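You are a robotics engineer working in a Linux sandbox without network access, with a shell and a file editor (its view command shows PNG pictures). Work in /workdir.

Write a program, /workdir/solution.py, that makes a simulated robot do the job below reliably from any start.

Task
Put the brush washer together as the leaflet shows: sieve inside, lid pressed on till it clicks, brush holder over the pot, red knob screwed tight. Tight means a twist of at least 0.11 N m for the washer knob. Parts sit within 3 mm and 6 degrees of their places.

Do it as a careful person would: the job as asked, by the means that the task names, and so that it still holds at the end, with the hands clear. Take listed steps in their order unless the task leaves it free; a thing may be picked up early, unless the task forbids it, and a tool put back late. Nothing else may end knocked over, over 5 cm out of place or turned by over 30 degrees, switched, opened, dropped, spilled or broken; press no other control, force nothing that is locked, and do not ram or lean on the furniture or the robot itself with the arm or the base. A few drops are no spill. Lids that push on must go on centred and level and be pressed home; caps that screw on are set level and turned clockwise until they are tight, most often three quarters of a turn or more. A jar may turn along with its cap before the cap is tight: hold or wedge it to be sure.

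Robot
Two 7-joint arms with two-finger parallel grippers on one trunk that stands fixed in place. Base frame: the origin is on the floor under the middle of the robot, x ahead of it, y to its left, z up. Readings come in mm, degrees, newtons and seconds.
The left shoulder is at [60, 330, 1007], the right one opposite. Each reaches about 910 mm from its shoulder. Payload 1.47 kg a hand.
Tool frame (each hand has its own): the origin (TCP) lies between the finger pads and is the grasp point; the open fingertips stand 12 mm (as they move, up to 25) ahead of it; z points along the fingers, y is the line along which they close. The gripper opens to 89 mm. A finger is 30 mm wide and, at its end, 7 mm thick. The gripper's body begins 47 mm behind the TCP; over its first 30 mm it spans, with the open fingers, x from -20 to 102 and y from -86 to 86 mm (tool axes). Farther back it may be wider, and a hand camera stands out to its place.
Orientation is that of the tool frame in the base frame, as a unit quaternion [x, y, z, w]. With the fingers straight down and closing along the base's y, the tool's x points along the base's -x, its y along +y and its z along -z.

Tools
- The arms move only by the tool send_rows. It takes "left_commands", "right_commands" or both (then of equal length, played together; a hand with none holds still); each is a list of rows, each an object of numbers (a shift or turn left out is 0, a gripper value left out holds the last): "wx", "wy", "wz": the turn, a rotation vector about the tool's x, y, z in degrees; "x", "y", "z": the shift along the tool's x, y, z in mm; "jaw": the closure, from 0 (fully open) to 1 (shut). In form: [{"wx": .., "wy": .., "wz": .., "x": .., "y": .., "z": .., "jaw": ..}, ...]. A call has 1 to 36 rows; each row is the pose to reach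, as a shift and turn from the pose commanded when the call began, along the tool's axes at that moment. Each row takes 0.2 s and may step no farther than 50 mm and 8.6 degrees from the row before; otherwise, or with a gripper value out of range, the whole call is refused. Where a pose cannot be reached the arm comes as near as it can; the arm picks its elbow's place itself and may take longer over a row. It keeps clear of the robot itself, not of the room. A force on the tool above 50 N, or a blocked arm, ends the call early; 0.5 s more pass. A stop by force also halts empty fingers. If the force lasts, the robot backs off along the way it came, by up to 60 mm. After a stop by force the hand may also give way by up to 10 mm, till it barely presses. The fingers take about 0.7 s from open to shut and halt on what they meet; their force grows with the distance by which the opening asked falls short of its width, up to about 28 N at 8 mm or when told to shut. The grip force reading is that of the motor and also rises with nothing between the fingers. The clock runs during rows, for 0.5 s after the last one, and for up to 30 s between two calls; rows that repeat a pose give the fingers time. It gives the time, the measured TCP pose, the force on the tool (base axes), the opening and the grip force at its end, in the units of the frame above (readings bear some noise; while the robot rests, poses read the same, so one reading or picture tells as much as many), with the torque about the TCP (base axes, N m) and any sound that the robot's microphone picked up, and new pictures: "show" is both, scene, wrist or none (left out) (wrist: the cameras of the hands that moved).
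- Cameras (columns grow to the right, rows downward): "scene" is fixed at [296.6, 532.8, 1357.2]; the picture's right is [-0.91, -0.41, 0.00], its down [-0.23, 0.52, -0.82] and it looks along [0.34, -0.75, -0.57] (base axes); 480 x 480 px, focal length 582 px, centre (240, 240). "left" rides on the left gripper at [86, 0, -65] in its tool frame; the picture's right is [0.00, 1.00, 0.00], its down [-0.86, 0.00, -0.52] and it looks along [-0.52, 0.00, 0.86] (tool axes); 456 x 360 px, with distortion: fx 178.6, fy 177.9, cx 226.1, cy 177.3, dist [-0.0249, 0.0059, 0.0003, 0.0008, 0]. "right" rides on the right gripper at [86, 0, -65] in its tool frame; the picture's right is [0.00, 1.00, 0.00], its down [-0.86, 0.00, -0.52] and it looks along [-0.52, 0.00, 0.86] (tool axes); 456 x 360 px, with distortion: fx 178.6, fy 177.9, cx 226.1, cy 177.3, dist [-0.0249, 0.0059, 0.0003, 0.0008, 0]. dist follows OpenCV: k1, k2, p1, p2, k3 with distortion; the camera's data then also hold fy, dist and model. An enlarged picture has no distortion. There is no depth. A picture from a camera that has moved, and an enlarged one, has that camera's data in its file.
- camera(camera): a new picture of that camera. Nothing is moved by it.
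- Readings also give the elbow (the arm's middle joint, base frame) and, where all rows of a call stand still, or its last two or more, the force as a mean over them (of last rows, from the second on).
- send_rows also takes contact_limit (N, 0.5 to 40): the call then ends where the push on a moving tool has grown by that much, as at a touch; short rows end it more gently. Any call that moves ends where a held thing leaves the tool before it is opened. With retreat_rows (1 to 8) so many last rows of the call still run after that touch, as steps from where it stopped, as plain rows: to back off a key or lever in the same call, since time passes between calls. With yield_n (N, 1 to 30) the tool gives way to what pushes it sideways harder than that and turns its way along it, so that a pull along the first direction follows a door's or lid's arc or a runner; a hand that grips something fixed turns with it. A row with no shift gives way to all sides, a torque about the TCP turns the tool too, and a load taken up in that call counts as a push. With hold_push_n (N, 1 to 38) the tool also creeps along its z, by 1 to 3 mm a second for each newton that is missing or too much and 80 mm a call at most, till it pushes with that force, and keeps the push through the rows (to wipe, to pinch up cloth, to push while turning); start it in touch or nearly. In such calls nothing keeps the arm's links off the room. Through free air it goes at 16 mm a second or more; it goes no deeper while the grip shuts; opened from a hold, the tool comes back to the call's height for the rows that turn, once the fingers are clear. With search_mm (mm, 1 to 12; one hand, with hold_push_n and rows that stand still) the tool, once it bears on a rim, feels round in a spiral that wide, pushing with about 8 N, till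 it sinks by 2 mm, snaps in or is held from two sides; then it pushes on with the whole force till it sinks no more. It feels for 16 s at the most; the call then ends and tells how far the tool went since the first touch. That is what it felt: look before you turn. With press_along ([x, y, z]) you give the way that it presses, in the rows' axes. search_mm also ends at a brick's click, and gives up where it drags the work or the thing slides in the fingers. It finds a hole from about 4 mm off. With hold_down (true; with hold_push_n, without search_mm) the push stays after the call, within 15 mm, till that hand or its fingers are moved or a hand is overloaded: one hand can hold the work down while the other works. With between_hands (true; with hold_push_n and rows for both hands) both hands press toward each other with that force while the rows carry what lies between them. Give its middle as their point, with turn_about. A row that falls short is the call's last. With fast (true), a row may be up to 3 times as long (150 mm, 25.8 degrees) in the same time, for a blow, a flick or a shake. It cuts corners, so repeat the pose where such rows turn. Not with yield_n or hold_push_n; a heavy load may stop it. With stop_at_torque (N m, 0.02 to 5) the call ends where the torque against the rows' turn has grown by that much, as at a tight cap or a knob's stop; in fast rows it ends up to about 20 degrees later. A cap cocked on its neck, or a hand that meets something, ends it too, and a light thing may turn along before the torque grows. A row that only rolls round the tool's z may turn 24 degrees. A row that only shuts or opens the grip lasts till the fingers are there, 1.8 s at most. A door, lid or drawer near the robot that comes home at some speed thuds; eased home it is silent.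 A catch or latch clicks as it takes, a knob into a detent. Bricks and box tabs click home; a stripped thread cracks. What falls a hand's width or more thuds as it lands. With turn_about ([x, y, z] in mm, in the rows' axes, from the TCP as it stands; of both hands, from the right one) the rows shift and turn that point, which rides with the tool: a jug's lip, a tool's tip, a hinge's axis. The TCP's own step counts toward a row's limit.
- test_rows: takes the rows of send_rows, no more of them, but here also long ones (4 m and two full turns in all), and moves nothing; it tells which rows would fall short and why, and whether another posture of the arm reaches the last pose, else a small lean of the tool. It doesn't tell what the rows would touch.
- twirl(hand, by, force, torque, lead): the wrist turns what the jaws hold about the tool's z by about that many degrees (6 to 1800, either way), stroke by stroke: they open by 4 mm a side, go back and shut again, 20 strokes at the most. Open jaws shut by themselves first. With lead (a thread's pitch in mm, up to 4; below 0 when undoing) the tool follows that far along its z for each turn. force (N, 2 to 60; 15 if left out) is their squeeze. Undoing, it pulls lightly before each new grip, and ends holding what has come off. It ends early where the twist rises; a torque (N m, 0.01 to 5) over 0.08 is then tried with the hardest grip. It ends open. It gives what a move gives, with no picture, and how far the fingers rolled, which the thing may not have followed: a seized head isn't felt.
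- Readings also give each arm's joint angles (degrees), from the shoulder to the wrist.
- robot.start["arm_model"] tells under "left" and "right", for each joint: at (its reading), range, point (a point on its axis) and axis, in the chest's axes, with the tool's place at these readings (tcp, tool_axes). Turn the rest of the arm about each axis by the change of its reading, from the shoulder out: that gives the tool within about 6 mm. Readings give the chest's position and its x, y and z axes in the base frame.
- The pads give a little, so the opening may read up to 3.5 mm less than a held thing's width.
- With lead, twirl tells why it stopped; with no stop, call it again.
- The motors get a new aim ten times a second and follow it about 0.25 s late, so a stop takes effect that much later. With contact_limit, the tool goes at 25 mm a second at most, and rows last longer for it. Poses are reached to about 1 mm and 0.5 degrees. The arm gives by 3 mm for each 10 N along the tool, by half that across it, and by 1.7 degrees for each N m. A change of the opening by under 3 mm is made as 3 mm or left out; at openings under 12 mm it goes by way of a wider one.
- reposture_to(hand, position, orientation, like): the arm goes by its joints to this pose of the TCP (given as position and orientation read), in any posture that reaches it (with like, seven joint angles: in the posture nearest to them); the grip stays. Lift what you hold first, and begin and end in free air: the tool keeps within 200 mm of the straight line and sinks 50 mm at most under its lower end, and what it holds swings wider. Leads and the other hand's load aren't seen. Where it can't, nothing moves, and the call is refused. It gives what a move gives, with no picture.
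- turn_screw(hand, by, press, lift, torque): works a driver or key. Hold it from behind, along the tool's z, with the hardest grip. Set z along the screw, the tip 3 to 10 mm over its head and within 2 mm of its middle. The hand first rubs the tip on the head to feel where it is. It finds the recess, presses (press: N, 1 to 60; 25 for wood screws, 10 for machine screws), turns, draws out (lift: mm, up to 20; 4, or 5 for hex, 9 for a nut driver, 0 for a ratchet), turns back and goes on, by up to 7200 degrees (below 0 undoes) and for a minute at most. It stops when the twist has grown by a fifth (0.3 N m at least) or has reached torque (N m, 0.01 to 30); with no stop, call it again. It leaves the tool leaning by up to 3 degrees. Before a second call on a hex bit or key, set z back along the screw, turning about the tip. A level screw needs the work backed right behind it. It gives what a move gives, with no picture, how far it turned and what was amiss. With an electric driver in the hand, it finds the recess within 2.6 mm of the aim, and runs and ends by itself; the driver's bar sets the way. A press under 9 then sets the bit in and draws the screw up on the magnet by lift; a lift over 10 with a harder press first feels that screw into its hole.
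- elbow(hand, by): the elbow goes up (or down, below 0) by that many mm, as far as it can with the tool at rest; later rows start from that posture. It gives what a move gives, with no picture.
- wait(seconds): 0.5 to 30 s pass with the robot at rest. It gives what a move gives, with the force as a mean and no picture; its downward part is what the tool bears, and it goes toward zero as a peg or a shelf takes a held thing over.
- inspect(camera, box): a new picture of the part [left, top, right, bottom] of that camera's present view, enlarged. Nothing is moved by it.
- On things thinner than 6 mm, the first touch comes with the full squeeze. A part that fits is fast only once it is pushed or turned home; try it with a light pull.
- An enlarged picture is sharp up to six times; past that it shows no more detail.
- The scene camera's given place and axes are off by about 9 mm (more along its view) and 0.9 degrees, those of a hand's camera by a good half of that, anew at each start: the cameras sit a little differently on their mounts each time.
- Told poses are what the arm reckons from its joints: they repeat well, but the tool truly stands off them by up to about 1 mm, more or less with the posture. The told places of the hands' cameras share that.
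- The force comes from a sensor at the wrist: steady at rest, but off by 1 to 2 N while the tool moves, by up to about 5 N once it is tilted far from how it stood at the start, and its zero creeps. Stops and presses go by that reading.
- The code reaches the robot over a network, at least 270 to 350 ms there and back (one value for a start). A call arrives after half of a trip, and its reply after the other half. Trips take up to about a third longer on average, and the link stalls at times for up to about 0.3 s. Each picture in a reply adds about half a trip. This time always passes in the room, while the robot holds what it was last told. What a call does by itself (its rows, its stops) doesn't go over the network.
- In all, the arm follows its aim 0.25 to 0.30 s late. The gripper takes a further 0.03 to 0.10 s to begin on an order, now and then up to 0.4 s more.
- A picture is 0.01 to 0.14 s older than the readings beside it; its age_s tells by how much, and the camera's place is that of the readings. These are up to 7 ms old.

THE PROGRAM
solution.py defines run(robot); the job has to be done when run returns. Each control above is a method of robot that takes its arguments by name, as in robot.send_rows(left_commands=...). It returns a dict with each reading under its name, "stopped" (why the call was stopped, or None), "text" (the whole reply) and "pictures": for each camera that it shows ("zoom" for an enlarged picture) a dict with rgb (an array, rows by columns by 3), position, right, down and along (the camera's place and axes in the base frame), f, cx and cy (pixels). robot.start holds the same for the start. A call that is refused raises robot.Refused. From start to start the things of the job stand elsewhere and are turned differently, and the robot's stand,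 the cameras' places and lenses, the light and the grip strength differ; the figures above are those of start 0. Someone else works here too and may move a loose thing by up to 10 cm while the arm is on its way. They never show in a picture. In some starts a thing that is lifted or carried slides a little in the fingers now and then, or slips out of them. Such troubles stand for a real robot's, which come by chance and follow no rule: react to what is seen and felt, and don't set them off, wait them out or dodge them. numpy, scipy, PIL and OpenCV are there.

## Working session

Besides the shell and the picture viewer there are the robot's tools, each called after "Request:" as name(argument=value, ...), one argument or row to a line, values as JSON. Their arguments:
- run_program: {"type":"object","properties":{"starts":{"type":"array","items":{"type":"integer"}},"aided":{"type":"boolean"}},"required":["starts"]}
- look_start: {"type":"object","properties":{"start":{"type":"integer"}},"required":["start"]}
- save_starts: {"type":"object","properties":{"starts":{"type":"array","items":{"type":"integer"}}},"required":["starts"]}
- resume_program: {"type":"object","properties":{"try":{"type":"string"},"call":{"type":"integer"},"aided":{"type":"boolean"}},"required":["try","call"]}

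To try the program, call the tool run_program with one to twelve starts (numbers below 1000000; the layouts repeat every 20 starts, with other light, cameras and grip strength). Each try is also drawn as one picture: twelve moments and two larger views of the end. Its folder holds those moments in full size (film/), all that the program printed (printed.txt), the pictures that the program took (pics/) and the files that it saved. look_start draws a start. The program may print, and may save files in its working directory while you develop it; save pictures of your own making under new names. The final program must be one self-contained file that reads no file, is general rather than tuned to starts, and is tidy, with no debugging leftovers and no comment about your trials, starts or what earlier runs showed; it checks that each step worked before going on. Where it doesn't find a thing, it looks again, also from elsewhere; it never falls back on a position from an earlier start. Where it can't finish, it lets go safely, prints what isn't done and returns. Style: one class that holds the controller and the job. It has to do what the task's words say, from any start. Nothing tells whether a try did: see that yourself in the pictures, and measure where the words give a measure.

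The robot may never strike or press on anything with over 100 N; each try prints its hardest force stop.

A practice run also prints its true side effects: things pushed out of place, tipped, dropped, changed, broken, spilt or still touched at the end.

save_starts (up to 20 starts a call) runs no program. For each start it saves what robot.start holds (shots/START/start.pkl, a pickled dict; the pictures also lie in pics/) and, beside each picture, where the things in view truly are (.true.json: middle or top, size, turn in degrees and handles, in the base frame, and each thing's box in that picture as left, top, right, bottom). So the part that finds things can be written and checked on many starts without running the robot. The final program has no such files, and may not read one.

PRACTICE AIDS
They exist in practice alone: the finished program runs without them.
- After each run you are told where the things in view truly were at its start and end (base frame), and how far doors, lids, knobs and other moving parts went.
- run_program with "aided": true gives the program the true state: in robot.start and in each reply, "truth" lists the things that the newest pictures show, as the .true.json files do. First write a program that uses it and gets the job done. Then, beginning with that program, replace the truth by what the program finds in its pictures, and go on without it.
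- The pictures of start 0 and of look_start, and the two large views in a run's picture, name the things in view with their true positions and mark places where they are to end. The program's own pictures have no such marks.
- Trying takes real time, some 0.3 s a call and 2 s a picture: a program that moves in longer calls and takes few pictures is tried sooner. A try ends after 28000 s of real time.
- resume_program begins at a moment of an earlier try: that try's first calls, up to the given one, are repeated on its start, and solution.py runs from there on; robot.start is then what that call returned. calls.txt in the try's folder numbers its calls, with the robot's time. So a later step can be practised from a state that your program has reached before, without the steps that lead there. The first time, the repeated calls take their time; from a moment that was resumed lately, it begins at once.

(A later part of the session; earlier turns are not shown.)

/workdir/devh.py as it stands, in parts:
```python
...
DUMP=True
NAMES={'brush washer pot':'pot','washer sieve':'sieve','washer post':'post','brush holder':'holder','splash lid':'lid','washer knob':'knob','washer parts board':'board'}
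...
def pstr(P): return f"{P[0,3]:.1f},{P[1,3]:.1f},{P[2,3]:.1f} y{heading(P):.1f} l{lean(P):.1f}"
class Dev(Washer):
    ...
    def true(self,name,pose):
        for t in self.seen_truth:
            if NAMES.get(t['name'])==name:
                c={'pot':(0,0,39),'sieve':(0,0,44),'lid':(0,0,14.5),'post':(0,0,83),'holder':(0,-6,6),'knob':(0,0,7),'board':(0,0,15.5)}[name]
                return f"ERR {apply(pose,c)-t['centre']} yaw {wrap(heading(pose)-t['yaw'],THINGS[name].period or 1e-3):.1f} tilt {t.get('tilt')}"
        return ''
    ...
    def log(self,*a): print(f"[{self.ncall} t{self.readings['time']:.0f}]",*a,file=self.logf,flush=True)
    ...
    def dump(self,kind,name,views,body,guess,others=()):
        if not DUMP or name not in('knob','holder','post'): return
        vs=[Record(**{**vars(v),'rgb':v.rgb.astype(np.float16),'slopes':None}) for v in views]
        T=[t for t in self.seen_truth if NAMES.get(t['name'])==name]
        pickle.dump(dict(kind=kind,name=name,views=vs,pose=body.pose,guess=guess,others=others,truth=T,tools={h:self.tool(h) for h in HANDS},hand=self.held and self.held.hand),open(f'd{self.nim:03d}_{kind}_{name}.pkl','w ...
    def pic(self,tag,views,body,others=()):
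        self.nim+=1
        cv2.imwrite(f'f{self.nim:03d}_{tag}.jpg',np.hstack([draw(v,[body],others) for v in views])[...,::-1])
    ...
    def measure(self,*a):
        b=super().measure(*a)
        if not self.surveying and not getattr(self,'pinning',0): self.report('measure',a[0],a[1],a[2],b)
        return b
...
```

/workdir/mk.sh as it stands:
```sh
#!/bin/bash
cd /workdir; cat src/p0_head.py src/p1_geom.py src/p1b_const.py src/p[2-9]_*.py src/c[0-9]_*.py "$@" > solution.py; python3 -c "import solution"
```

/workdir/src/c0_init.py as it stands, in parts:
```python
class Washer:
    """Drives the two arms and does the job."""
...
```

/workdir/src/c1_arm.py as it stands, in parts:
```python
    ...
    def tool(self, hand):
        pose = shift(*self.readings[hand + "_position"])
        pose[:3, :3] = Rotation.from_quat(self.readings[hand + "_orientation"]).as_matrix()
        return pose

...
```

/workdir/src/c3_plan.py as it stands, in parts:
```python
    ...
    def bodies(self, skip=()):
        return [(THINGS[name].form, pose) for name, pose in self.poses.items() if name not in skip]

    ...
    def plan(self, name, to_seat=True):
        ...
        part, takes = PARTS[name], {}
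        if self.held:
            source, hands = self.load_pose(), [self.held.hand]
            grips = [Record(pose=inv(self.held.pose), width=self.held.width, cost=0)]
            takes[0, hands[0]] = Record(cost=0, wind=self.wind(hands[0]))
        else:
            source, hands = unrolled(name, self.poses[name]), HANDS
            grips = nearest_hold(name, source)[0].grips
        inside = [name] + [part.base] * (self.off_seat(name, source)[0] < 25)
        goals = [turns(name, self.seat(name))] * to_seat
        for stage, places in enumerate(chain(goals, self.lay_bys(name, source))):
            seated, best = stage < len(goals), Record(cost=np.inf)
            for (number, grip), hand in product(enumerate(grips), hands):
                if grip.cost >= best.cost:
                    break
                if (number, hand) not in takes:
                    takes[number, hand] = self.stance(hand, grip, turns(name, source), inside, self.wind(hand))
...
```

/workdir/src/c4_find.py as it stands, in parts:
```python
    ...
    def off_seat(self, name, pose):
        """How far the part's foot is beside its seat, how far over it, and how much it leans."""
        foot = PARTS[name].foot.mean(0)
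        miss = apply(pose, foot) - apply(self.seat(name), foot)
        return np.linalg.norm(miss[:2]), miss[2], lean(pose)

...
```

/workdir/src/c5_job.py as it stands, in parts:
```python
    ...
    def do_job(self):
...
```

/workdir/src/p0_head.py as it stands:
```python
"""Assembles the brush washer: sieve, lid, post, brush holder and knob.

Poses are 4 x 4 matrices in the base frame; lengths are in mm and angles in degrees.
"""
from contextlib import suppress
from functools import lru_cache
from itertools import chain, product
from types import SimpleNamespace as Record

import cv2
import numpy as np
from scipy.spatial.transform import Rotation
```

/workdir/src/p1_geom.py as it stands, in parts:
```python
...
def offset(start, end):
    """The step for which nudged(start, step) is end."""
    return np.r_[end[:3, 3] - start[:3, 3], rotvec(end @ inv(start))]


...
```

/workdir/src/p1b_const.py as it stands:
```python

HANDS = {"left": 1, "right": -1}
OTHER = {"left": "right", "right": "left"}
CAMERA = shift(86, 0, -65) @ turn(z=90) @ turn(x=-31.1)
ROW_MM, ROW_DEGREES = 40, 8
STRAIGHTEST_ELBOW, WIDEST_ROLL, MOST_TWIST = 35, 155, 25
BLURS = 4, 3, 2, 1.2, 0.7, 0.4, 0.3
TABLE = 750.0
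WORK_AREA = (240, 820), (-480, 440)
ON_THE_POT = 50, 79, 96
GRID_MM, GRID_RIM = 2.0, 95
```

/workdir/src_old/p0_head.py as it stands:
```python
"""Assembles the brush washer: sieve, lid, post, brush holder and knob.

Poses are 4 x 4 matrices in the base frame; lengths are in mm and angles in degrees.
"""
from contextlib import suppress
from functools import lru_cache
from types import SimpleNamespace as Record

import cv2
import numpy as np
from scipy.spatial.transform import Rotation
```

```bash
cd /workdir; cat src/c4* src/c5*
```

```text
    # ---- finding things ----

    def measure(self, name, views, guesses, slack, blurs, pivot=(0, 0, 0)):
        """The thing fitted to the views from the best of these guesses."""
        others = self.bodies([name])
        trials = [fit(views, form_of(name, guess), guess, slack, blurs, others, pivot) for guess in guesses]
        for trial in trials:
            trial.rank = trial.score * trial.seen / (trial.seen + 10)
            if name == "holder" and len(trials) > 1:
                trial.rank *= 0.7 + 0.3 * fit(trial.views, SPRING, trial.pose, [0.01] * 6, [1], others).score
        return max(trials, key=lambda trial: trial.rank)

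    def pinpoint(self, name, views, guesses, slack, pivot=(0, 0, 0)):
        """A fine fit, begun again from poses round the first guess if it leaves edges unexplained."""
        trials = [self.measure(name, views, guesses, slack, blurs, pivot) for blurs in (BLURS, BLURS[3:])]
        if max(trial.score for trial in trials) < 0.72:
            steps = [(3.5 * x, 3.5 * y, 0, 0, 0, 0) for x, y, _ in ring(1, 0, 6)]
            steps += [(0, 0, 0, 0, 0, yaw) for yaw in (-4, 4) if name in ("pot", "holder")]
            starts = [nudged(guesses[0], np.array(step)) for step in steps]
            trials.append(self.measure(name, views, starts, slack, BLURS[2:], pivot))
        return max(trials, key=lambda trial: trial.score)

    def recognise(self, name, views, area=WORK_AREA):
        """Searches an area for a thing: upright, or in any pose if it has gone astray."""
        astray, rests = name in self.astray, [np.eye(4)]
        floors, slack = [(area, TABLE)], [5, 5, 0.6, 0.1, 0.1, 4]
        if name in PARTS:
            floors, slack = [(area, TABLE + 5)], [5, 5, 4, 3, 3, 4]
        if astray:
            rests, slack = rests * (name != "post") + THINGS[name].falls, [5, 5, 6, 8, 8, 8]
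            if "pot" in self.poses and self.off_seat(name, shift(*np.mean(area, 1)))[0] < np.ptp(area) / 2:
                floors += [(around(self.poses["pot"][:3, 3], 130), TABLE + z) for z in ON_THE_POT]
        found = [each for floor in floors for each in candidates(views, name, rests, *floor)]
        best = Record(rank=0)
        for likeness, pose in sorted(found, key=lambda each: -each[0])[:14 if astray else 3]:
            guesses = [pose, pose @ turn(z=180)] if name in ("board", "holder") else [pose]
            trial = self.measure(name, views, reversals(name, pose) if astray else guesses, slack,
                                 (4, 3, 2, 1.5, 1), THINGS[name].middle * astray)
            trial.rank *= likeness ** 0.5
            best = max(best, trial, key=lambda trial: trial.rank)
        return best if best.rank > 0.25 else None

    def survey(self, count):
        """Looks at the table with both hands, from other places each time, and notes where things are."""
        x, y = [(450, 200), (400, 260), (500, 150)][count % 3]
        for hand in [] if self.held else sorted(HANDS, key=lambda hand: HANDS[hand] * self.tool(hand)[1, 3]):
            self.travel(hand, shift(x, HANDS[hand] * y - 20, 1080) @ turn(z=HANDS[hand] * 5) @ DOWN, 89)
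            if self.mount[hand] is CAMERA:
                self.calibrate(hand)
        views = [self.look(hand, [(x, y, TABLE) for x in (290, 770) for y in span], 0)
                 for hand in HANDS for span in ((-430, 20), (-60, 390))]
        views = [view for view in views if view]
        for view in views:
            view.slack = 0.7, 0.25
        for name in ["pot"] if self.held else ["board", "pot", "post", "sieve", "lid", "holder", "knob"]:
            if name in self.fitted:
                continue
            found = self.find_in_place(name, views) or self.recognise(name, views)
            if found:
                self.note(name, found.pose)
            elif name in PARTS:
                self.poses.pop(name, None)

    def find_in_place(self, name, views):
        """Looks for the post in its block, and for a part that has gone astray in its seat."""
        guesses = []
        if name == "post" and "board" in self.poses:
            guesses.append(self.poses["board"] @ BLOCK)
        if name in self.astray and "pot" in self.poses:
            guesses.append(self.seat(name) @ PARTS[name].resting)
        found = guesses and self.measure(name, views, guesses, [3, 3, 1, 1, 1, 3], (3, 2, 1.5, 1))
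        return found if found and found.score > (0.62 if name in self.astray else 0.45) else None

    def note(self, name, pose):
        """Notes a thing's pose: nothing sinks into the table, and what is fitted goes with the pot."""
        if name in PARTS:
            points = apply(pose, THINGS[name].form.cloud)
            pose = shift(z=max(0, np.max(self.floor(points, margin=5) - points[:, 2]))) @ pose
        else:
            pose = shift(*pose[:2, 3], TABLE) @ turn(z=heading(pose))
        for part in self.fitted * (name == "pot"):
            self.poses[part] = pose @ inv(self.poses["pot"]) @ self.poses[part]
        self.poses[name] = pose

    def floor(self, points, margin=0):
        """The height of the board or the table under points."""
        local = apply(inv(self.poses.get("board", shift(z=TABLE))), points)
        return TABLE + 6 * np.all(np.abs(local[..., :2]) < (145 - margin, 100 - margin), axis=-1)

    def in_sight(self, hand, tool, points, gap):
        """The share of the points that the hand's camera would see from this tool pose."""
        camera, load = tool @ self.mount[hand], self.load(hand)
        bodies = [(hand_shape(round(gap)), tool), *self.bodies()]
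        if load:
            bodies.append((THINGS[load.name].form, tool @ load.pose))
        local = apply(inv(camera), points)
        inside = np.all(np.abs(local[:, :2]) < local[:, 2:] * (1.1, 0.9), axis=1)
        return np.mean(inside & unhidden(points, camera[:3, 3], bodies))

    def two_views(self, hand, station, points, margin, gap=None):
        """Views of the points, and of the load's foot, from two places; the last is near the station."""
        ahead = turn(z=heading(station @ turn(z=90)) - 90)[:3, :2]
        poses = np.array([shift(z=rise) @ shift(*ahead @ step) @ station
                          for rise in (0, 40) for step in SIDESTEPS])
        opening = gap or self.gap(hand)
        sights = np.array([self.in_sight(hand, pose, points, opening) for pose in poses])
        merits = (np.minimum(self.postures(hand, poses)[1], 4) + 20 * sights / (sights.max() + 0.01)
                  + 3 * np.minimum(self.room(hand, poses, opening, load=self.load(hand)), 10))
        places = poses[:, :3, 3]
        last = np.argmax(merits - 0.1 * np.linalg.norm(places - places[0], axis=1))
        apart = np.linalg.norm((places - places[last])[:, :2], axis=1)
        first = np.argmax(merits + 0.3 * np.minimum(apart, 60) - 0.02 * places[:, 2])
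        views = []
        for pose in poses[[first, last]]:
            self.travel(hand, pose, gap)
            foot = apply(self.load_pose(), PARTS[self.held.name].foot) if self.held else points
            views.append(self.look(hand, np.vstack([points, foot]), margin))
        return [view for view in views if view]

    def look_over(self, name):
        """Finds out from straight above how a part that has gone astray lies."""
        centre, points = middle(name, self.poses[name]), apply(self.poses[name], THINGS[name].form.cloud)
        over = Record(pose=shift(35, 0, points[:, 2].max() + 70 - centre[2]) @ DOWN, width=65)
        places = [shift(*centre) @ turn(z=yaw) for yaw in range(0, 360, 30)]
        stances = {hand: self.stance(hand, over, places, [name], self.wind(hand), 0) for hand in HANDS}
        if not any(stances.values()):
            return
        hand = self.choose_hand(stances)
        views = self.two_views(hand, stances[hand].tool, points, 45, 89)
        found = self.find_in_place(name, views) or self.recognise(name, views, around(centre, 150))
        if not found:
            raise Setback(f"the {name} is not where it was")
        self.note(name, found.pose)

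    def choose_hand(self, stances):
        """Picks the hand that has the easier stance and the shorter way, and parks the other one."""
        hand = min(filter(stances.get, HANDS), key=lambda hand: (
            stances[hand].cost + 0.05 * np.linalg.norm(offset(self.tool(hand), stances[hand].tool)[:3])))
        self.park(OTHER[hand])
        return hand

    def examine(self, name, route):
        """Looks closely at a loose part from where it will be taken, and notes its pose."""
        pose, centre = self.poses[name], THINGS[name].middle
        views = self.two_views(route.hand, backed(route.take.tool, HOVER), apply(pose, THINGS[name].form.cloud),
                               12, route.width + FINGER_ROOM)
        guesses = reversals(name, pose) if name == "knob" else [pose]
        if name in ("holder", "knob"):
            tilt, step = (25, 60) if name == "knob" else (12, 180)
            flat = settled(name, pose, TABLE + 5)
            guesses += [flat @ turn(*apply(turn(z=yaw), (tilt, 0, 0))) for yaw in range(0, 360, step)]
        found = self.measure(name, views, guesses, [8, 8, 5, 8, 8, 6], BLURS, centre)
        give = 0.7 if name == "post" else 0.15
        flat = settled(name, found.pose, self.floor(middle(name, found.pose)))
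        flat = self.pinpoint(name, views, [flat], [3, 3, 0.3, give, give, 3])
        if flat.score > found.score - 0.05:
            found = flat
        if found.score < 0.5:
            raise Setback(f"the {name} is not where it was")
        self.note(name, found.pose)

    def locate_pot(self, views):
        found = self.pinpoint("pot", views, [self.poses["pot"]], [5, 5, 0.3, 0.1, 0.1, 3])
        if found.score < 0.55:
            raise Setback("the pot is not where it was")
        self.note("pot", found.pose)
        return found.pose

    def locate_post(self, views):
        """Measures the post's top; the post stands loosely in its socket."""
        found = self.pinpoint("post", views, [self.poses["post"]], [2, 2, 0.3, 0.7, 0.7, 1.5])
        if found.score < 0.45:
            raise Setback("the post is not where it was")
        self.note("post", found.pose)
        return found.pose

    def check_load(self, views=()):
        """Measures how the part lies in the fingers now; it may have slid down or swung in them."""
        load, hand_form = self.held, self.hand_body(self.held.hand)[0]
        form, tool = THINGS[load.name].form, self.tool(load.hand)
        level = turn(y=-np.degrees(np.arctan2(-tool[2, 0], -tool[2, 2])))
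        views = [self.look(load.hand, apply(self.load_pose(), form.cloud), 12), *views]
        riding = [Record(**{**vars(view), "pose": level @ self.mount[load.hand], "hands": [(hand_form, level)],
                            "slack": (0.01, 0.01)}) for view in views if view]
        pose, pads = level @ load.pose, level @ shift(z=fingertip(load.gap) - 8)
        overlap = apply(level, hand_form.cloud)[:, 2].max() - apply(pose, form.cloud)[:, 2].min()
        best = Record(rank=0)
        for tilt, slide in product((0, -10, 10), np.arange(0, max(overlap, 1), 4)):
            guess = shift(z=slide) @ pads @ turn(y=tilt) @ inv(pads) @ pose
            trial = fit(riding, form_of(load.name, self.load_pose()), guess,
                        [0.8, 0.4, 2, 0.5, 2.5, 0.5, 0.04 if load.name == "lid" else 1e-4], BLURS[2:],
                        pivot=apply(inv(pose), pads[:3, 3]))
            trial.rank = trial.score * trial.seen / (trial.seen + 10) - 0.06 * bool(tilt or slide)
            best = max(best, trial, key=lambda trial: trial.rank)
            if best.rank > 0.8:
                break
        if best.rank < 0.33:
            raise Setback(f"the {load.name} is not to be seen in the fingers")
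        load.pose, load.gap = inv(level) @ best.pose, self.gap(load.hand)
        return riding, best

    def off_seat(self, name, pose):
        """How far the part's foot is beside its seat, how far over it, and how much it leans."""
        foot = PARTS[name].foot.mean(0)
        miss = apply(pose, foot) - apply(self.seat(name), foot)
        return np.linalg.norm(miss[:2]), miss[2], lean(pose)

    def sits_right(self, name):
        aside, over, tilt = self.off_seat(name, self.poses[name])
        yaw = wrap(heading(self.poses[name]) - heading(self.poses["pot"])) * (name == "holder")
        return aside < 6 and abs(over) < PARTS[name].home + 2 and tilt < 13 and abs(yaw) < 10

    def check_assembly(self, hand, name):
        """Looks at the pot and a part on it; tells whether the part sits in its place."""
        points = np.vstack([apply(self.poses[each], THINGS[each].form.cloud) for each in ("pot", name)])
        views = self.two_views(hand, self.tool(hand), points, 8)
        self.locate_pot(views)
        found = self.pinpoint(name, views, [self.poses[name]], [2, 2, 3, 3, 3, 3], PARTS[name].foot.mean(0))
        self.poses[name] = found.pose
        return found.score > 0.4 and self.sits_right(name)

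    # ---- handling ----

    def load_pose(self):
        return self.tool(self.held.hand) @ self.held.pose

    def tool_for(self, place, rise=0.0):
        """The tool pose that holds the load so far over this place."""
        return shift(z=rise) @ place @ inv(self.held.pose)

    def reach_round(self, hand, tool, width):
        """Brings the open fingers down round a part."""
        self.travel(hand, backed(tool, HOVER - 5), width + FINGER_ROOM)
        for by in 12, 0:
            if self.creep(hand, backed(tool, by), 4, contact_limit=6)["stopped"]:
                raise Setback("something is in the way of the fingers")
        if not self.near(hand, tool, 3):
            raise Setback(f"the {hand} arm fell short")

    def pick_up(self, name, route):
        hand, tool = route.hand, route.take.tool
        self.reach_round(hand, tool, route.width)
        if self.open_to(hand, 0)["stopped"] or not max(route.width - 4.5, 1) < self.gap(hand) < route.width + 2:
            self.open_to(hand, route.width + FINGER_ROOM)
            raise Setback(f"the fingers missed the {name}")
        centring = shift(y=-(inv(self.tool(hand)) @ tool)[1, 3])
        self.held = Record(name=name, hand=hand, pose=centring @ inv(self.tool(hand)) @ route.take.place,
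                           width=route.width, gap=self.gap(hand), setbacks=0)
        del self.poses[name]
        try:
            self.lift_clear()
        except Setback:
            self.put_down_here()
            raise

    def lift_clear(self):
        """Lifts the load until it is seen to hang clear of all that it stood on or in."""
        hand, form = self.held.hand, THINGS[self.held.name].form
        for count in range(4):
            for rise in range(0, 120, 5):
                pose = shift(z=rise) @ self.load_pose()
                gaps = [separation((form, pose), other) for other in self.bodies()
                        if other[1] is not self.poses.get("lid") or self.held.name != "post"]
                if min(*gaps, apply(pose, form.cloud)[:, 2].min() - TABLE) > (12 if count else 18):
                    break
            if count and not rise:
                return
            self.check_move(hand, self.move(hand, shift(z=rise) @ self.tool(hand)))
            self.check_load()
        raise Setback(f"the {self.held.name} does not come free")

    def release(self):
        load = self.held
        self.poses[load.name], self.held = self.load_pose(), None
        self.open_to(load.hand, load.width + FINGER_ROOM)
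        self.draw_back(load.hand)

    def draw_back(self, hand):
        goal = backed(self.tool(hand), HOVER)
        if self.move(hand, goal)["stopped"]:
            self.move(hand, goal)

    def put_down_here(self):
        """Lowers what is in the fingers till it or they bear on something, and lets go."""
        hand, tool = self.held.hand, self.tool(self.held.hand)
        if self.gap(hand) > 1:
            self.creep(hand, shift(z=TABLE - tool[2, 3]) @ tool, 1.5, contact_limit=4)
        self.astray.add(self.held.name)
        self.release()

    def set_down(self, place):
        """Puts the load down on the board, or the post back into its block."""
        hand, in_block = self.held.hand, self.held.name == "post" and lean(place) < 1
        self.travel(hand, self.tool_for(place, 45 if in_block else 25))
        self.check_load()
        self.creep(hand, self.tool_for(place, 32 if in_block else 5), 3, contact_limit=6)
        self.creep(hand, self.tool_for(place, -14), 0.8, contact_limit=4)
        if in_block:
            self.slide_home(place)
        self.astray.add(self.held.name)
        self.release()

    # ---- the job ----

    def seat(self, name):
        return self.poses["pot"] @ PARTS[name].seat

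    def line_up(self, spin):
        """Holds the load over its base and looks at both; gives its place, turned by spin."""
        name, hand = self.held.name, self.held.hand
        part, on_pot = PARTS[name], PARTS[name].base == "pot"
        mouth = apply(self.poses["pot"] if on_pot else self.seat("post"), part.mouth)
        views = self.two_views(hand, self.tool_for(self.seat(name) @ spin, part.entry + 25), mouth, 14)
        self.check_load(views)
        if on_pot:
            return self.locate_pot(views) @ part.seat @ spin
        top = apply(self.locate_post(views), (0, 0, 160)) - apply(self.seat("post"), (0, 0, 160))
        return shift(*top) @ self.seat(name) @ spin

    def height_over(self, place):
        foot = PARTS[self.held.name].foot.mean(0)
        return apply(self.load_pose(), foot)[2] - apply(place, foot)[2]

    def touch_down(self, place):
        """Lowers the load toward its place until it bears on something."""
        hand, part = self.held.hand, PARTS[self.held.name]
        self.travel(hand, self.tool_for(place, part.entry + 22))
        for height, step in (part.entry + 12, 10), (part.entry + 6, 3):
            self.check_move(hand, self.creep(hand, self.tool_for(place, height), step, contact_limit=6))
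        if not self.creep(hand, self.tool_for(place, -8), 1.2, contact_limit=4)["stopped"]:
            raise Setback(f"nothing takes the {self.held.name}")
        self.check_move(hand, {"stopped": None})

    def slide_home(self, place):
        """Feels round where the load has caught; tells whether it is home."""
        hand, home = self.held.hand, PARTS[self.held.name].home
        if self.height_over(place) > home:
            self.press(hand, 8, 0.4, search_mm=3.5)
        return self.height_over(place) <= home

    def snap_home(self, place, feel):
        """Presses the lid, harder once it is over the rim; tells whether it clicked."""
        hand, sounds = self.held.hand, len(self.sounds)
        if feel:
            self.slide_home(place)
        for force in 12, 24, 38:
            if not self.clicked and (force < 30 or self.height_over(place) <= PARTS["lid"].home):
                self.press(hand, force, 3)
            self.clicked = "snap" in " ".join(self.sounds[sounds:])
        self.press(hand, 1, 2)
        self.note("pot", shift(*(self.load_pose() - place)[:2, 3] * self.clicked) @ self.poses["pot"])
        return self.clicked

    def fit_load(self, spin):
        """Puts the load into its seat and lets go."""
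        name, hand, part = self.held.name, self.held.hand, PARTS[self.held.name]
        for attempt in range(3):
            place = self.line_up(spin)
            self.touch_down(place)
            if self.snap_home(place, attempt > 0) if name == "lid" else self.slide_home(place):
                break
            rise = max(part.entry + 15 - self.height_over(place), 5)
            self.check_move(hand, self.move(hand, shift(z=rise) @ self.tool(hand)))
        else:
            raise Setback(f"the {name} won't go in")
        self.release()
        self.poses[name] = self.seat(name) @ spin @ part.resting
        self.fitted.append(name)
        if not self.check_assembly(hand, name):
            self.fitted.remove(name)
            raise Setback(f"the {name} does not sit right")

    def fetch(self, name):
        """Finds out just how the part lies and picks it up; gives the route that it is to go."""
        route = self.plan(name)
        for _ in range(3):
            self.park(OTHER[route.hand])
            self.examine(name, route)
            route, looked = self.plan(name), route
            if route.hand == looked.hand:
                break
        self.pick_up(name, route)
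        return route

    def install(self, name):
        """Takes a part from where and how it lies to its seat, putting it down on the way if need be."""
        for _ in range(8):
            if not self.held and name in self.astray and name in self.poses:
                self.look_over(name)
                if self.sits_right(name) and (name != "lid" or self.clicked):
                    self.fitted.append(name)
                    return
            route = self.plan(name, self.held.setbacks < 2) if self.held else self.fetch(name)
            if route.seated:
                self.fit_load(inv(self.seat(name)) @ route.put.place)
                return
            self.set_down(route.put.place)
        raise Setback(f"the {name} can't be brought to the pot")

    def twirl(self, hand, tool, by, torque):
        """Turns the knob and brings the hand back to its axis; tells whether the twist rose."""
        reply = self.call("twirl", hand=hand, by=by, force=20, torque=torque, lead=float(np.sign(by)))
        self.move(hand, shift(*tool[:3, 3]) @ turn(z=heading(self.tool(hand)) + 180) @ DOWN)
        return "twist" in (reply["stopped"] or "")

    def tighten(self):
        """Runs the knob down its thread and tightens it."""
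        grip = PARTS["knob"].holds[0].grips[0]
        place = shift(*apply(self.poses["post"], (0, 0, 160))[:2], self.seat("knob")[2, 3] + 3)
        stances = {hand: self.stance(hand, grip, turns("knob", place), ["knob", "post"], 0) for hand in HANDS}
        if not any(stances.values()):
            raise Setback("no way to reach the knob")
        hand = self.choose_hand(stances)
        tool = stances[hand].tool
        views = self.two_views(hand, backed(tool, HOVER - 20), apply(self.seat("post"), POST_TOP), 16,
                               grip.width + FINGER_ROOM)
        found = self.pinpoint("knob", views, [self.poses["knob"]], [3, 3, 2, 1, 1, 1])
        if found.score < 0.4:
            self.fitted.remove("knob")
            raise Setback("the knob is not where it was")
        tool[:2, 3] = apply(found.pose, (0, 0, 7))[:2]
        self.reach_round(hand, tool, grip.width)
        tight = (any(self.twirl(hand, tool, 720, 0.07) for _ in range(5))
                 and any(self.twirl(hand, tool, 60, TIGHT) for _ in range(6)))
        self.open_to(hand, grip.width + FINGER_ROOM)
        self.draw_back(hand)
        self.poses["knob"] = shift(z=-3) @ place
        self.poses["holder"] = self.seat("holder")
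        if not self.check_assembly(hand, "knob") or not tight:
            self.fitted.remove("knob")
            raise Setback("the knob did not come tight")
        if self.off_seat("knob", self.poses["knob"])[1] > 3.5:
            raise Setback("the knob is not down")
        self.tight = True

    def withdraw(self):
        """After a setback: finds out whether the load is still there, and raises the hands."""
        if self.held:
            self.open_to(self.held.hand, 0)
            self.held.setbacks += 1
            self.held.gap = self.gap(self.held.hand)
            if self.held.gap < 1 or self.held.setbacks > 3:
                self.put_down_here()
        for hand in HANDS:
            if self.tool(hand)[2, 3] < 960:
                self.draw_back(hand)

    def finish(self):
        """Puts down what is still held, takes the hands away and tells what is not done."""
        with suppress(Setback):
            if self.held:
                self.set_down(self.plan(self.held.name, to_seat=False).put.place)
        with suppress(Setback):
            if self.held:
                self.put_down_here()
            for hand in HANDS:
                self.park(hand)
        for name in PARTS:
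            if name not in self.fitted:
                print(f"Not done: the {name} is not fitted.")
        print("Done: the brush washer is put together." if self.tight else "Not done: the knob is not tight.")

    def do_job(self):
        for count in range(16):
            name = None
            try:
                self.survey(count)
                for name in PARTS:
                    if name not in self.fitted:
                        self.install(name)
                self.tighten()
                break
            except Setback as setback:
                print(f"Looking again: {setback}.")
                self.astray |= {name} - {None}
                with suppress(Setback):
                    self.withdraw()
        self.finish()
```

```bash
cd /workdir; cat devh.py e5.py e6.py t_plan.py t_rec.py sm.py lg.sh st.py
```

```text
import pickle,time,traceback,os
np.set_printoptions(precision=2,suppress=True,linewidth=200)
DUMP=True
NAMES={'brush washer pot':'pot','washer sieve':'sieve','washer post':'post','brush holder':'holder','splash lid':'lid','washer knob':'knob','washer parts board':'board'}
def draw(view,bodies,others=()):
    im=np.clip(view.rgb,0,255).astype(np.uint8).copy()
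    for b in bodies:
        p,w=visible_edges(view,b.form,b.pose,list(others))
        for u in project(view,apply(b.pose,p))[0]: cv2.circle(im,tuple(np.round(u*8).astype(int)),6,(0,255,0),-1,cv2.LINE_AA,3)
    return im[::-1,::-1]
def pstr(P): return f"{P[0,3]:.1f},{P[1,3]:.1f},{P[2,3]:.1f} y{heading(P):.1f} l{lean(P):.1f}"
class Dev(Washer):
    def __init__(self,robot):
        self.logf=open('log.txt','w'); self.ncall=0; self.nim=0; self.surveying=False
        if 'arm_model' in robot.start and not RESUME: super().__init__(robot)
        else:
            st=pickle.load(open(RESUME,'rb')); self.__dict__.update(st); self.robot=robot; self.readings.update(robot.start)
            for h in HANDS:
                if np.allclose(self.mount[h],CAMERA): self.mount[h]=CAMERA
        me=self; self.seen_truth=[]
        class Count:
            Refused=robot.Refused
            def __getattr__(s,n):
                def f(**k):
                    me.ncall+=1; r=getattr(robot,n)(**k)
                    if r.get('truth'): me.seen_truth=r['truth']
                    return r
                return f
        self.robot=Count()
    def true(self,name,pose):
        for t in self.seen_truth:
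            if NAMES.get(t['name'])==name:
                c={'pot':(0,0,39),'sieve':(0,0,44),'lid':(0,0,14.5),'post':(0,0,83),'holder':(0,-6,6),'knob':(0,0,7),'board':(0,0,15.5)}[name]
                return f"ERR {apply(pose,c)-t['centre']} yaw {wrap(heading(pose)-t['yaw'],THINGS[name].period or 1e-3):.1f} tilt {t.get('tilt')}"
        return ''
    def tell(self,*names):
        self.look(self.held.hand if self.held else 'right',apply(self.poses['pot'],ring(70,100)),20)
        self.log('TRUTH',[(NAMES[t['name']],t['centre'],t['yaw'],t['tilt']) for t in self.seen_truth if NAMES.get(t['name']) in names])
    def log(self,*a): print(f"[{self.ncall} t{self.readings['time']:.0f}]",*a,file=self.logf,flush=True)
    def save(self,tag):
        st={k:v for k,v in self.__dict__.items() if k not in('robot','logf')}
        st['readings']={k:v for k,v in st['readings'].items() if k!='pictures'}
        pickle.dump(st,open(f'state_{tag}.pkl','wb')); self.log('SAVED',tag)
    def dump(self,kind,name,views,body,guess,others=()):
        if not DUMP or name not in('knob','holder','post'): return
        vs=[Record(**{**vars(v),'rgb':v.rgb.astype(np.float16),'slopes':None}) for v in views]
        T=[t for t in self.seen_truth if NAMES.get(t['name'])==name]
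        pickle.dump(dict(kind=kind,name=name,views=vs,pose=body.pose,guess=guess,others=others,truth=T,tools={h:self.tool(h) for h in HANDS},hand=self.held and self.held.hand),open(f'd{self.nim:03d}_{kind}_{name}.pkl','wb'))
    def pic(self,tag,views,body,others=()):
        self.nim+=1
        cv2.imwrite(f'f{self.nim:03d}_{tag}.jpg',np.hstack([draw(v,[body],others) for v in views])[...,::-1])
    def call(self,control,**a):
        r=super().call(control,**a)
        snd={k:v for k,v in r.items() if 'sound' in k or 'heard' in k}
        extra=[l[:150] for l in r['text'].split('\n') if not l.startswith(('left','right','time','chest','stopped in','stops so','heard'))]
        if control=='elbow': extra.append(f"by {a['by']:.0f} -> {r[a['hand']+'_elbow']} {r[a['hand']+'_joint angles']}")
        if 'hold_push_n' in a: extra.append(f"push {a['hold_push_n']}")
        extra=[l.replace('tool went since the first touch','went') for l in extra if not l.startswith('stopped')]
        if r.get('stopped') or snd or extra or control!='send_rows':
            h=a.get('hand') or ('left' if 'left_commands' in a else 'right')
            self.log('  call',control,h,(r.get('stopped') or '').split('): ')[-1][:44],snd or '',extra or '','F',r.get(h+'_force'),'at',pstr(self.tool(h)),'gap',self.gap(h),*(['h %.1f'%(apply(self.load_pose(),PARTS[self.held.name].foot.mean(0))-apply(self.seat(self.held.name),PARTS[self.held.name].foot.mean(0)))[2]] if self.held else []))
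        return r
    def survey(self,*a):
        self.surveying=True
        try: super().survey(*a)
        finally: self.surveying=False
        self.log('survey',' | '.join(n+' '+pstr(p) for n,p in self.poses.items()))
    def measure(self,*a):
        b=super().measure(*a)
        if not self.surveying and not getattr(self,'pinning',0): self.report('measure',a[0],a[1],a[2],b)
        return b
    def pinpoint(self,*a):
        self.pinning=1
        try: b=super().pinpoint(*a)
        finally: self.pinning=0
        self.report('pin',a[0],a[1],a[2],b); return b
    def report(self,kind,name,views,guesses,b):
        if 1:
            self.pic(name,views,b,self.bodies([name])); self.dump('fit',name,views,b,guesses[0],self.bodies([name])); self.log(kind,name,f'f{self.nim} score {b.score:.2f} n{b.seen}',pstr(b.pose),'moved',offset(guesses[0],b.pose).round(1),self.true(name,b.pose))
        return b
    def check_load(self,views):
        before=self.held.pose; riding,b=super().check_load(views)
        self.pic('held',riding,b); self.dump('held',self.held.name,riding,b,before); self.log('held',f'f{self.nim} score {b.score:.2f} n{b.seen} moved',offset(before,b.pose),self.true(self.held.name,self.tool(self.held.hand)@b.pose))
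        return riding,b
    def plan(self,name):
        t=time.time(); r=super().plan(name)
        self.log('plan',name,r.hand,f'cost {r.cost:.0f} take',pstr(r.take.tool),'put',pstr(r.put.tool),'RELAY' if r.spot is not None else '',f'{time.time()-t:.1f}s'); return r
    def slide_home(self,place):
        ok=super().slide_home(place); e=offset(place,self.load_pose()); self.log('INSERT',self.held.name,ok,f'h {self.height_over(place):.1f}',e); return ok
    def snap_home(self,place,*a):
        ok=super().snap_home(place,*a); e=offset(place,self.load_pose()); self.log('SNAP',self.held.name,ok,f'h {self.height_over(place):.1f}',e); return ok
    def check_assembly(self,hand,name):
        r=super().check_assembly(hand,name); self.log('ASSEMBLY',name,r[0],f'{r[1]:.1f}'); return r
    def install(self,name):
        self.save('before_'+name); super().install(name)
    def tighten(self):
        self.save('before_tighten'); super().tighten()
    def withdraw(self):
        import sys
        self.log('SETBACK',sys.exc_info()[1],'joints',self.readings['right_joint angles'],self.readings['left_joint angles']); super().withdraw()
    def way(self,hand,goal,gap):
        w=super().way(hand,goal,gap)
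        if w.fault>5.5: self.log('way fault',hand,f'{w.fault:.1f}',pstr(goal))
        return w
def still(w,h,n,**k):
    r=w.call('send_rows',**{h+'_commands':[{'z':0.0}]*n},**k)
    w.log('still',k,pstr(w.tool(h)),r[h+'_force'],r[h+'_moment'],'gap',w.gap(h),r['stopped'],[l for l in r['text'].split('\n') if not l.startswith(('left','right','time','chest'))],[k for k in r if not k.startswith(('left','right','time','chest'))]); return r
RESUME=None
def run(robot):
    w=Dev(robot)
    try: w.do_job()
    except Exception: traceback.print_exc(); w.log('CRASH',traceback.format_exc())
    w.log('END',w.fitted,w.tight)
RESUME=None
def run(robot):
    w=Dev(robot); rng=np.random.default_rng(int(abs(robot.start['left_position'][0]*10+robot.start['right_position'][1]*10)))
    try:
        w.survey()
        for name in PARTS:
            try:
                route=w.fetch(name); hand=route.hand
                goal=shift(z=PARTS[name].entry+25+20)@route.put.tool
                poses=w.way(hand,goal,w.gap(hand)).poses
                k=int(rng.integers(1,len(poses)+1)); poses=poses[:k+2][:21]
                steps=[inv(w.tool(hand))@p for p in poses]
                rows=[dict(zip(("x","y","z","wx","wy","wz"),np.r_[s[:3,3],rotvec(s)].tolist())) for s in steps]
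                for r in rows[max(len(rows)-3,0):]: r['jaw']=1-(PARTS[name].width+14)/89
                w.call('send_rows',**{hand+'_commands':rows}); w.log('DROP',name,k,pstr(w.load_pose())); w.held=None
                w.move(hand,shift(z=max(10,1020-w.tool(hand)[2,3]))@w.tool(hand))
            except Setback as e:
                w.log('SETBACK',e); w.withdraw()
                if w.held: w.open_to(w.held.hand,89); w.held=None
        for n in range(2):
            for hand in sorted(HANDS,key=lambda hand:HANDS[hand]*w.tool(hand)[1,3]): w.travel(hand,w.lookout(hand,n),89)
            views=[];T={}
            for hand in HANDS:
                for span in ((-430,20),(-60,390)):
                    views.append(w.look(hand,[(x,y,TABLE) for x in (290,770) for y in span],0)); T.update({t['name']:t for t in w.seen_truth})
            vs=[Record(**{**vars(v),'rgb':v.rgb.astype(np.float16),'slopes':None}) for v in views]
            pickle.dump(dict(views=vs,truth=list(T.values()),poses=w.poses),open(f'survey{n}.pkl','wb'))
        w.log('FALLEN',[(NAMES[k],t['centre'],t['tilt']) for k,t in T.items() if NAMES.get(k) in PARTS])
    except Exception: traceback.print_exc(); w.log('CRASH',traceback.format_exc())
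import pickle,sys,time,json,glob
exec(open('/workdir/solution.py').read())
import dv
class R: pass
def poses_of(s):
    T={}
    for f in glob.glob(f'shots/{s}/pics/*.true.json'):
        for t in json.load(open(f))['things']: T[t['name']]=t
    P=dv.truth(T.values()); P.pop('leaflet',None)
    if 'board' not in P: P['board']=P['post']@inv(BLOCK)
    return P
for s in map(int,sys.argv[1:]) if sys.argv[1:] else range(20):
    r=R(); r.start=pickle.load(open(f'shots/{s}/start.pkl','rb')); w=Washer(r); w.poses=poses_of(s); line=f'{s:2d}'; t=time.time()
    def parked(h):
        return hand_shape(89), shift(350, HANDS[h] * 470, 1060) @ turn(z=HANDS[h] * 60) @ DOWN
    w.hand_body=parked
    for n in PARTS:
        line+=f' | {n[:2]}'
        try:
            while True:
                q=w.plan(n); line+=f' {q.hand[0]}{q.cost:.0f}/t{180-lean(q.take.tool):.0f}'
                w.poses[n]=q.put.place
                if q.spot is None: break
                line+=' RELAY'
        except Setback as e: line+=' FAIL'; w.poses[n]=w.poses['pot']@PARTS[n].seat
        w.fitted.append(n)
    print(line,f'{time.time()-t:.0f}s',flush=True)
import pickle,glob,sys,time
from solution import *
import dv
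from dv import revive,NAMES
np.set_printoptions(precision=1,suppress=True,linewidth=170)
class R: pass
names=sys.argv[1].split(','); ims=[]
for f in sorted(glob.glob('runs/021_*/survey%s.pkl'%sys.argv[2])):
    d=pickle.load(open(f,'rb')); views=[revive(v) for v in d['views']]
    for v in views: v.slack=.7,.25
    r=R(); r.start=pickle.load(open('shots/0/start.pkl','rb')); w=Washer(r); T=dv.truth(d['truth']); w.poses={k:T[k] for k in('pot','board') if k in T}
    w.astray=set(PARTS); line=f[9:16]
    for t in d['truth']:
        n=NAMES.get(t['name'])
        if n not in names or t['centre'][2]<700: continue
        t0=time.time(); b=w.find_in_place(n,views) or w.recognise(n,views)
        if not b: line+=f" | {n} NONE true {t['tilt']}"; continue
        P=apply(b.pose,b.form.cloud); e=middle(n,b.pose)-t['centre']; bad=np.linalg.norm(e)>9 or abs(lean(b.pose)-t['tilt'])>15
        line+=f" | {n} {'BAD' if bad else 'ok'} s{b.score:.2f} r{b.rank:.2f} e{np.linalg.norm(e):.0f} l{lean(b.pose):.0f}/{t['tilt']} {time.time()-t0:.0f}s"
    print(line,flush=True)
"""sm.py RUN : one short report per try"""
import sys,glob,re
for d in sorted(glob.glob(f'runs/{sys.argv[1]}_*'),key=lambda d:int(d.split('start')[-1])):
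    try: L=open(d+'/log.txt').read().split('\n')
    except FileNotFoundError: print(d,open(d+'/printed.txt').read()[:600]); continue
    out=[]
    for l in L:
        if any(k in l for k in('SETBACK','CRASH','END ','RELAY','reposture','left the tool','thud','False h','DROP')):
            l=re.sub(r' joints .*','',l); l=re.sub(r'F \[.*?\] ','',l); l=re.sub(r'; the commanded.*?( at |$)',r'\1',l); l=re.sub(r'stopped in row.*','',l)
            out.append(re.sub(' +',' ',l)[:130])
        m=re.match(r'(\[.*?\]) held f\d+ score (\S+) n\d+ moved \[(.*?)\]',l)
        if m:
            v=[float(x) for x in m[3].split()]
            if max(map(abs,v))>3 or float(m[2])<.6: out.append(f'{m[1]} held {m[2]} {[round(x,1) for x in v]}')
    print(d[5:],*(out if len(out)<11 else out[:8]+['...']+out[-2:]),sep='\n   ')
#!/bin/bash
# lg.sh RUN_startS [grep -v pattern]
grep -v "SAVED\|way fault right 1.0\|${2:-zzzz}" /workdir/runs/$1/log.txt | sed 's/the force on the tool changed by as much as/TOUCH/; s/it sank and bears again, or is held from two/SANK/; s/send_rows //; s/  */ /g; s/the twist at the wrist rose to the torque as/TWIST/' | cut -c1-${W:-200}
import sys,glob
from PIL import Image, ImageDraw
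d=sys.argv[1]; fs=[f for k in sys.argv[2:] for f in sorted(glob.glob(f'runs/{d}*/f{int(k):03d}_*.jpg'))]
ims=[Image.open(f) for f in fs]
cols=2 if len(ims)>3 else 1
w=max(i.width for i in ims)
W=Image.new('RGB',(w*cols,360*((len(ims)+cols-1)//cols)))
for k,(i,f) in enumerate(zip(ims,fs)):
    ImageDraw.Draw(i).text((3,3),f[5:],fill=(255,0,255)); W.paste(i,(k%cols*w,k//cols*360))
W.save('v/a.png')
```

View /workdir/start0/pics/000_scene.png

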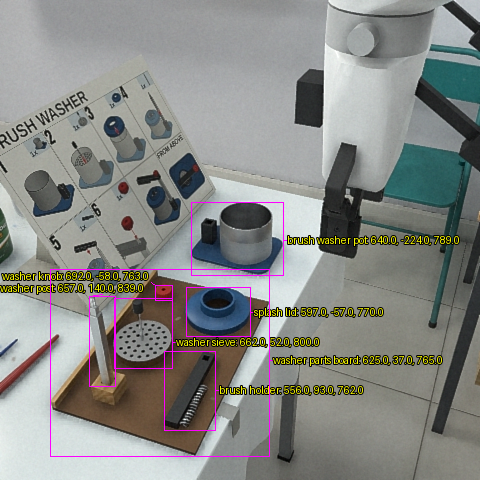

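```bash
cd /workdir; cat > tail.py <<'E'


def run(robot):
    Washer(robot).do_job()
E
python3 - <<'E'
s=open('devh.py').read()
a=s.index("    def measure(self,*a):"); b=s.index("    def slide_home")
s=s[:a]+'''    def measure(self,*a):
        b=super().measure(*a)
        if not self.surveying and not getattr(self,'pinning',0): self.report('measure',a[0],a[1],a[2],b)
        return b
    def pinpoint(self,*a):
        self.pinning=1
        try: b=super().pinpoint(*a)
        finally: self.pinning=0
        self.report('pin',a[0],a[1],a[2],b); return b
    def recognise(self,name,views,*a):
        self.pinning=1; t=time.time()
        try: b=super().recognise(name,views,*a)
        finally: self.pinning=0
        if name in self.astray or not b:
            if b: self.pic('rec_'+name,views,b,self.bodies([name]))
            self.dumpv('rec',name,views)
            self.log('recognise',name,*([f'f{self.nim} score {b.score:.2f} rank {b.rank:.2f}',pstr(b.pose),self.true(name,b.pose)] if b else ['NONE']),f'{time.time()-t:.0f}s')
        return b
    def dumpv(self,kind,name,views):
        vs=[Record(**{**{k:x for k,x in vars(v).items() if k not in('colours','open')},'rgb':v.rgb.astype(np.float16),'slopes':None}) for v in views]
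        pickle.dump(dict(name=name,views=vs,poses=self.poses,fitted=self.fitted,truth=list(self.all_truth.values())),open(f'{kind}{self.ncall:03d}_{name}.pkl','wb'))
    def report(self,kind,name,views,guesses,b):
        self.pic(name,views,b,self.bodies([name]))
        if name in self.astray: self.dump('fit',name,views,b,guesses[0],self.bodies([name]))
        self.log(kind,name,f'f{self.nim} score {b.score:.2f} n{b.seen}',pstr(b.pose),'moved',offset(guesses[0],b.pose).round(1),self.true(name,b.pose))
    def check_load(self,*a):
        before=self.held.pose; riding,b=super().check_load(*a)
        self.pic('held',riding,b)
        if self.held.name in self.astray or b.score<.7: self.dump('held',self.held.name,riding,b,before)
        self.log('held',f'f{self.nim} score {b.score:.2f} n{b.seen} moved',offset(before,b.pose),self.true(self.held.name,self.tool(self.held.hand)@b.pose))
        return riding,b
    def plan(self,name,*a,**k):
        t=time.time(); r=super().plan(name,*a,**k)
        self.log('plan',name,r.hand,f'cost {r.cost:.0f} take',pstr(r.take.tool) if hasattr(r.take,'tool') else 'held','put',pstr(r.put.tool),'' if r.seated else 'RELAY '+pstr(r.put.place),f'{time.time()-t:.1f}s'); return r
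'''+s[b:]
s=s.replace("self.log('ASSEMBLY',name,r[0],f'{r[1]:.1f}')","self.log('ASSEMBLY',name,r,np.array(self.off_seat(name,self.poses[name])))")
s=s.replace("me=self; self.seen_truth=[]","me=self; self.seen_truth=[]; self.all_truth={}")
s=s.replace("if r.get('truth'): me.seen_truth=r['truth']","if r.get('truth'): me.seen_truth=r['truth']; me.all_truth.update({t['name']:t for t in r['truth']})")
s=s.replace("if not DUMP or name not in('knob','holder','post'): return","if not DUMP: return")
s=s.replace("{**vars(v),'rgb':v.rgb.astype(np.float16),'slopes':None}) for v in views]\n        T=","{**{k:x for k,x in vars(v).items() if k not in('colours','open')},'rgb':v.rgb.astype(np.float16),'slopes':None}) for v in views]\n        T=")
s=s.replace("c={'pot':(0,0,39),'sieve':(0,0,44),'lid':(0,0,14.5),'post':(0,0,83),'holder':(0,-6,6),'knob':(0,0,7),'board':(0,0,15.5)}[name]","c={'pot':(0,0,39),'sieve':(0,0,44),'lid':(0,0,14.5),'post':(0,0,83),'holder':(0,-6,6),'knob':(0,0,7),'board':(0,0,15.5)}[name]")
s=s.replace("        for t in self.seen_truth:\n            if NAMES.get(t['name'])==name:\n                c=","        for t in self.all_truth.values():\n            if NAMES.get(t['name'])==name:\n                c=")
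open('devh.py','w').write(s)
s=open('t_plan.py').read()
s=s.replace("if q.spot is None: break","if q.seated: break")
open('t_plan.py','w').write(s)
E
./mk.sh tail.py; cat dv.py; timeout 550 python3 t_plan.py
```

```text
import pickle,sys,time,glob,numpy as np
from PIL import Image
exec(''.join(open(f).read() for f in ['/workdir/src/p0_head.py','/workdir/src/p1_geom.py','/workdir/src/p1b_const.py']+sorted(glob.glob('/workdir/src/p[2-9]_*.py'))))
np.set_printoptions(precision=2,suppress=True,linewidth=170)
NAMES={'brush washer pot':'pot','washer sieve':'sieve','washer post':'post','brush holder':'holder','splash lid':'lid','washer knob':'knob','washer parts board':'board','brush washer leaflet':'leaflet'}
def truth(T):
    out={}
    for t in T:
        if t['name'] in NAMES:
            n=NAMES[t['name']]; P=shift(t['centre'][0],t['centre'][1],round(t['centre'][2]-t['size'][2]/2))@turn(z=t['yaw'])
            out[n]=P@shift(0,6,0) if n=='holder' else P
    return out
def revive(v):
    v.rgb=v.rgb.astype(np.float32); v.slopes=[cv2.Sobel(v.rgb,cv2.CV_32F,x,1-x,scale=1/8) for x in(1,0)]; return v
def draw(view,bodies,scale=1,others=()):
    im=cv2.resize(np.clip(view.rgb.astype(np.float32),0,255).astype(np.uint8),None,fx=scale,fy=scale,interpolation=cv2.INTER_CUBIC)
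    for b in bodies:
        p,w=visible_edges(view,b.form,b.pose,[(o.form,o.pose) for o in bodies if o is not b]+list(others))
        for u in (project(view,apply(b.pose,p))[0]+.5)*scale-.5: cv2.circle(im,tuple(np.round(u*8).astype(int)),5,(0,255,0),-1,cv2.LINE_AA,3)
    return im
def sheet(ims,out,cols=4,rot=True):
    h=max(i.shape[0] for i in ims); w=max(i.shape[1] for i in ims)
    W=np.zeros((h*((len(ims)+cols-1)//cols),w*min(cols,len(ims)),3),np.uint8)
    for k,i in enumerate(ims): W[k//cols*h:k//cols*h+i.shape[0],k%cols*w:k%cols*w+i.shape[1]]=i[::-1,::-1] if rot else i
    Image.fromarray(W).save(out)Traceback (most recent call last):
  File "/workdir/t_plan.py", line 21, in <module>
    q=w.plan(n); line+=f' {q.hand[0]}{q.cost:.0f}/t{180-lean(q.take.tool):.0f}'
  File "<string>", line 935, in plan
TypeError: can't multiply sequence by non-int of type 'numpy.bool'
```

```bash
cd /workdir; sed -i 's/inside = \[name\] + \[part.base\] \* (self.off_seat(name, source)\[0\] < 25)/inside = [name, part.base] if self.off_seat(name, source)[0] < 25 else [name]/' src/c3_plan.py; ./mk.sh tail.py;  timeout 550 python3 t_plan.py
```

```text
 0 | si r14/t10 | li r4/t0 | po r38/t30 | ho r11/t0 | kn r20/t0 2s
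 1 | si r4/t0 | li r4/t0 | po r8/t0 | ho l21/t10 | kn r11/t0 2s
 2 | si r2/t0 | li r2/t0 | po r2/t0 | ho r17/t0 | kn r2/t0 1s
 3 | si r7/t0 | li r7/t0 | po r7/t0 | ho r7/t0 | kn r15/t0 1s
 4 | si r10/t0 | li r2/t0 | po r32/t30 | ho r20/t0 | kn r25/t20 2s
 5 | si r1/t0 | li r1/t0 | po r16/t10 | ho r11/t0 | kn r1/t0 1s
 6 | si r4/t0 | li r3/t0 | po r26/t10 | ho r14/t0 | kn r3/t0 1s
 7 | si r4/t0 | li r4/t0 | po r10/t0 | ho r13/t0 | kn r5/t0 1s
 8 | si r11/t10 | li r2/t0 | po l3/t0 | ho r15/t0 | kn r2/t0 1s
 9 | si r2/t0 | li r2/t0 | po l9/t0 | ho r17/t0 | kn l9/t0 1s
10 | si l10/t0 | li l4/t0 | po l25/t20 | ho r17/t0 | kn l36/t30 3s
11 | si r13/t10 | li r2/t0 | po l4/t0 | ho r15/t0 | kn r2/t0 1s
12 | si r3/t0 | li r3/t0 | po r25/t20 | ho r4/t0 | kn r3/t0 1s
13 | si r17/t10 | li r6/t0 | po l27/t10 | ho r8/t0 | kn r6/t0 1s
14 | si r1/t0 | li r1/t0 | po l9/t0 | ho r17/t0 | kn r28/t20 2s
15 | si r17/t10 | li r6/t0 | po r40/t30 | ho r20/t0 | kn r55/t30 3s
16 | si r5/t0 | li r5/t0 | po l6/t0 | ho r5/t0 | kn l13/t0 1s
17 | si r31/t20 | li r1/t0 | po l24/t10 | ho r25/t20 | kn r18/t10 2s
18 | si l7/t0 | li l3/t0 | po l24/t20 | ho r17/t0 | kn r44/t30 3s
19 | si l1/t0 | li l0/t0 | po l3/t0 | ho r19/t0 | kn l1/t0 1s
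```

```bash
cd /workdir; ./mk.sh devh.py e5.py
```

```text
(no output)
```

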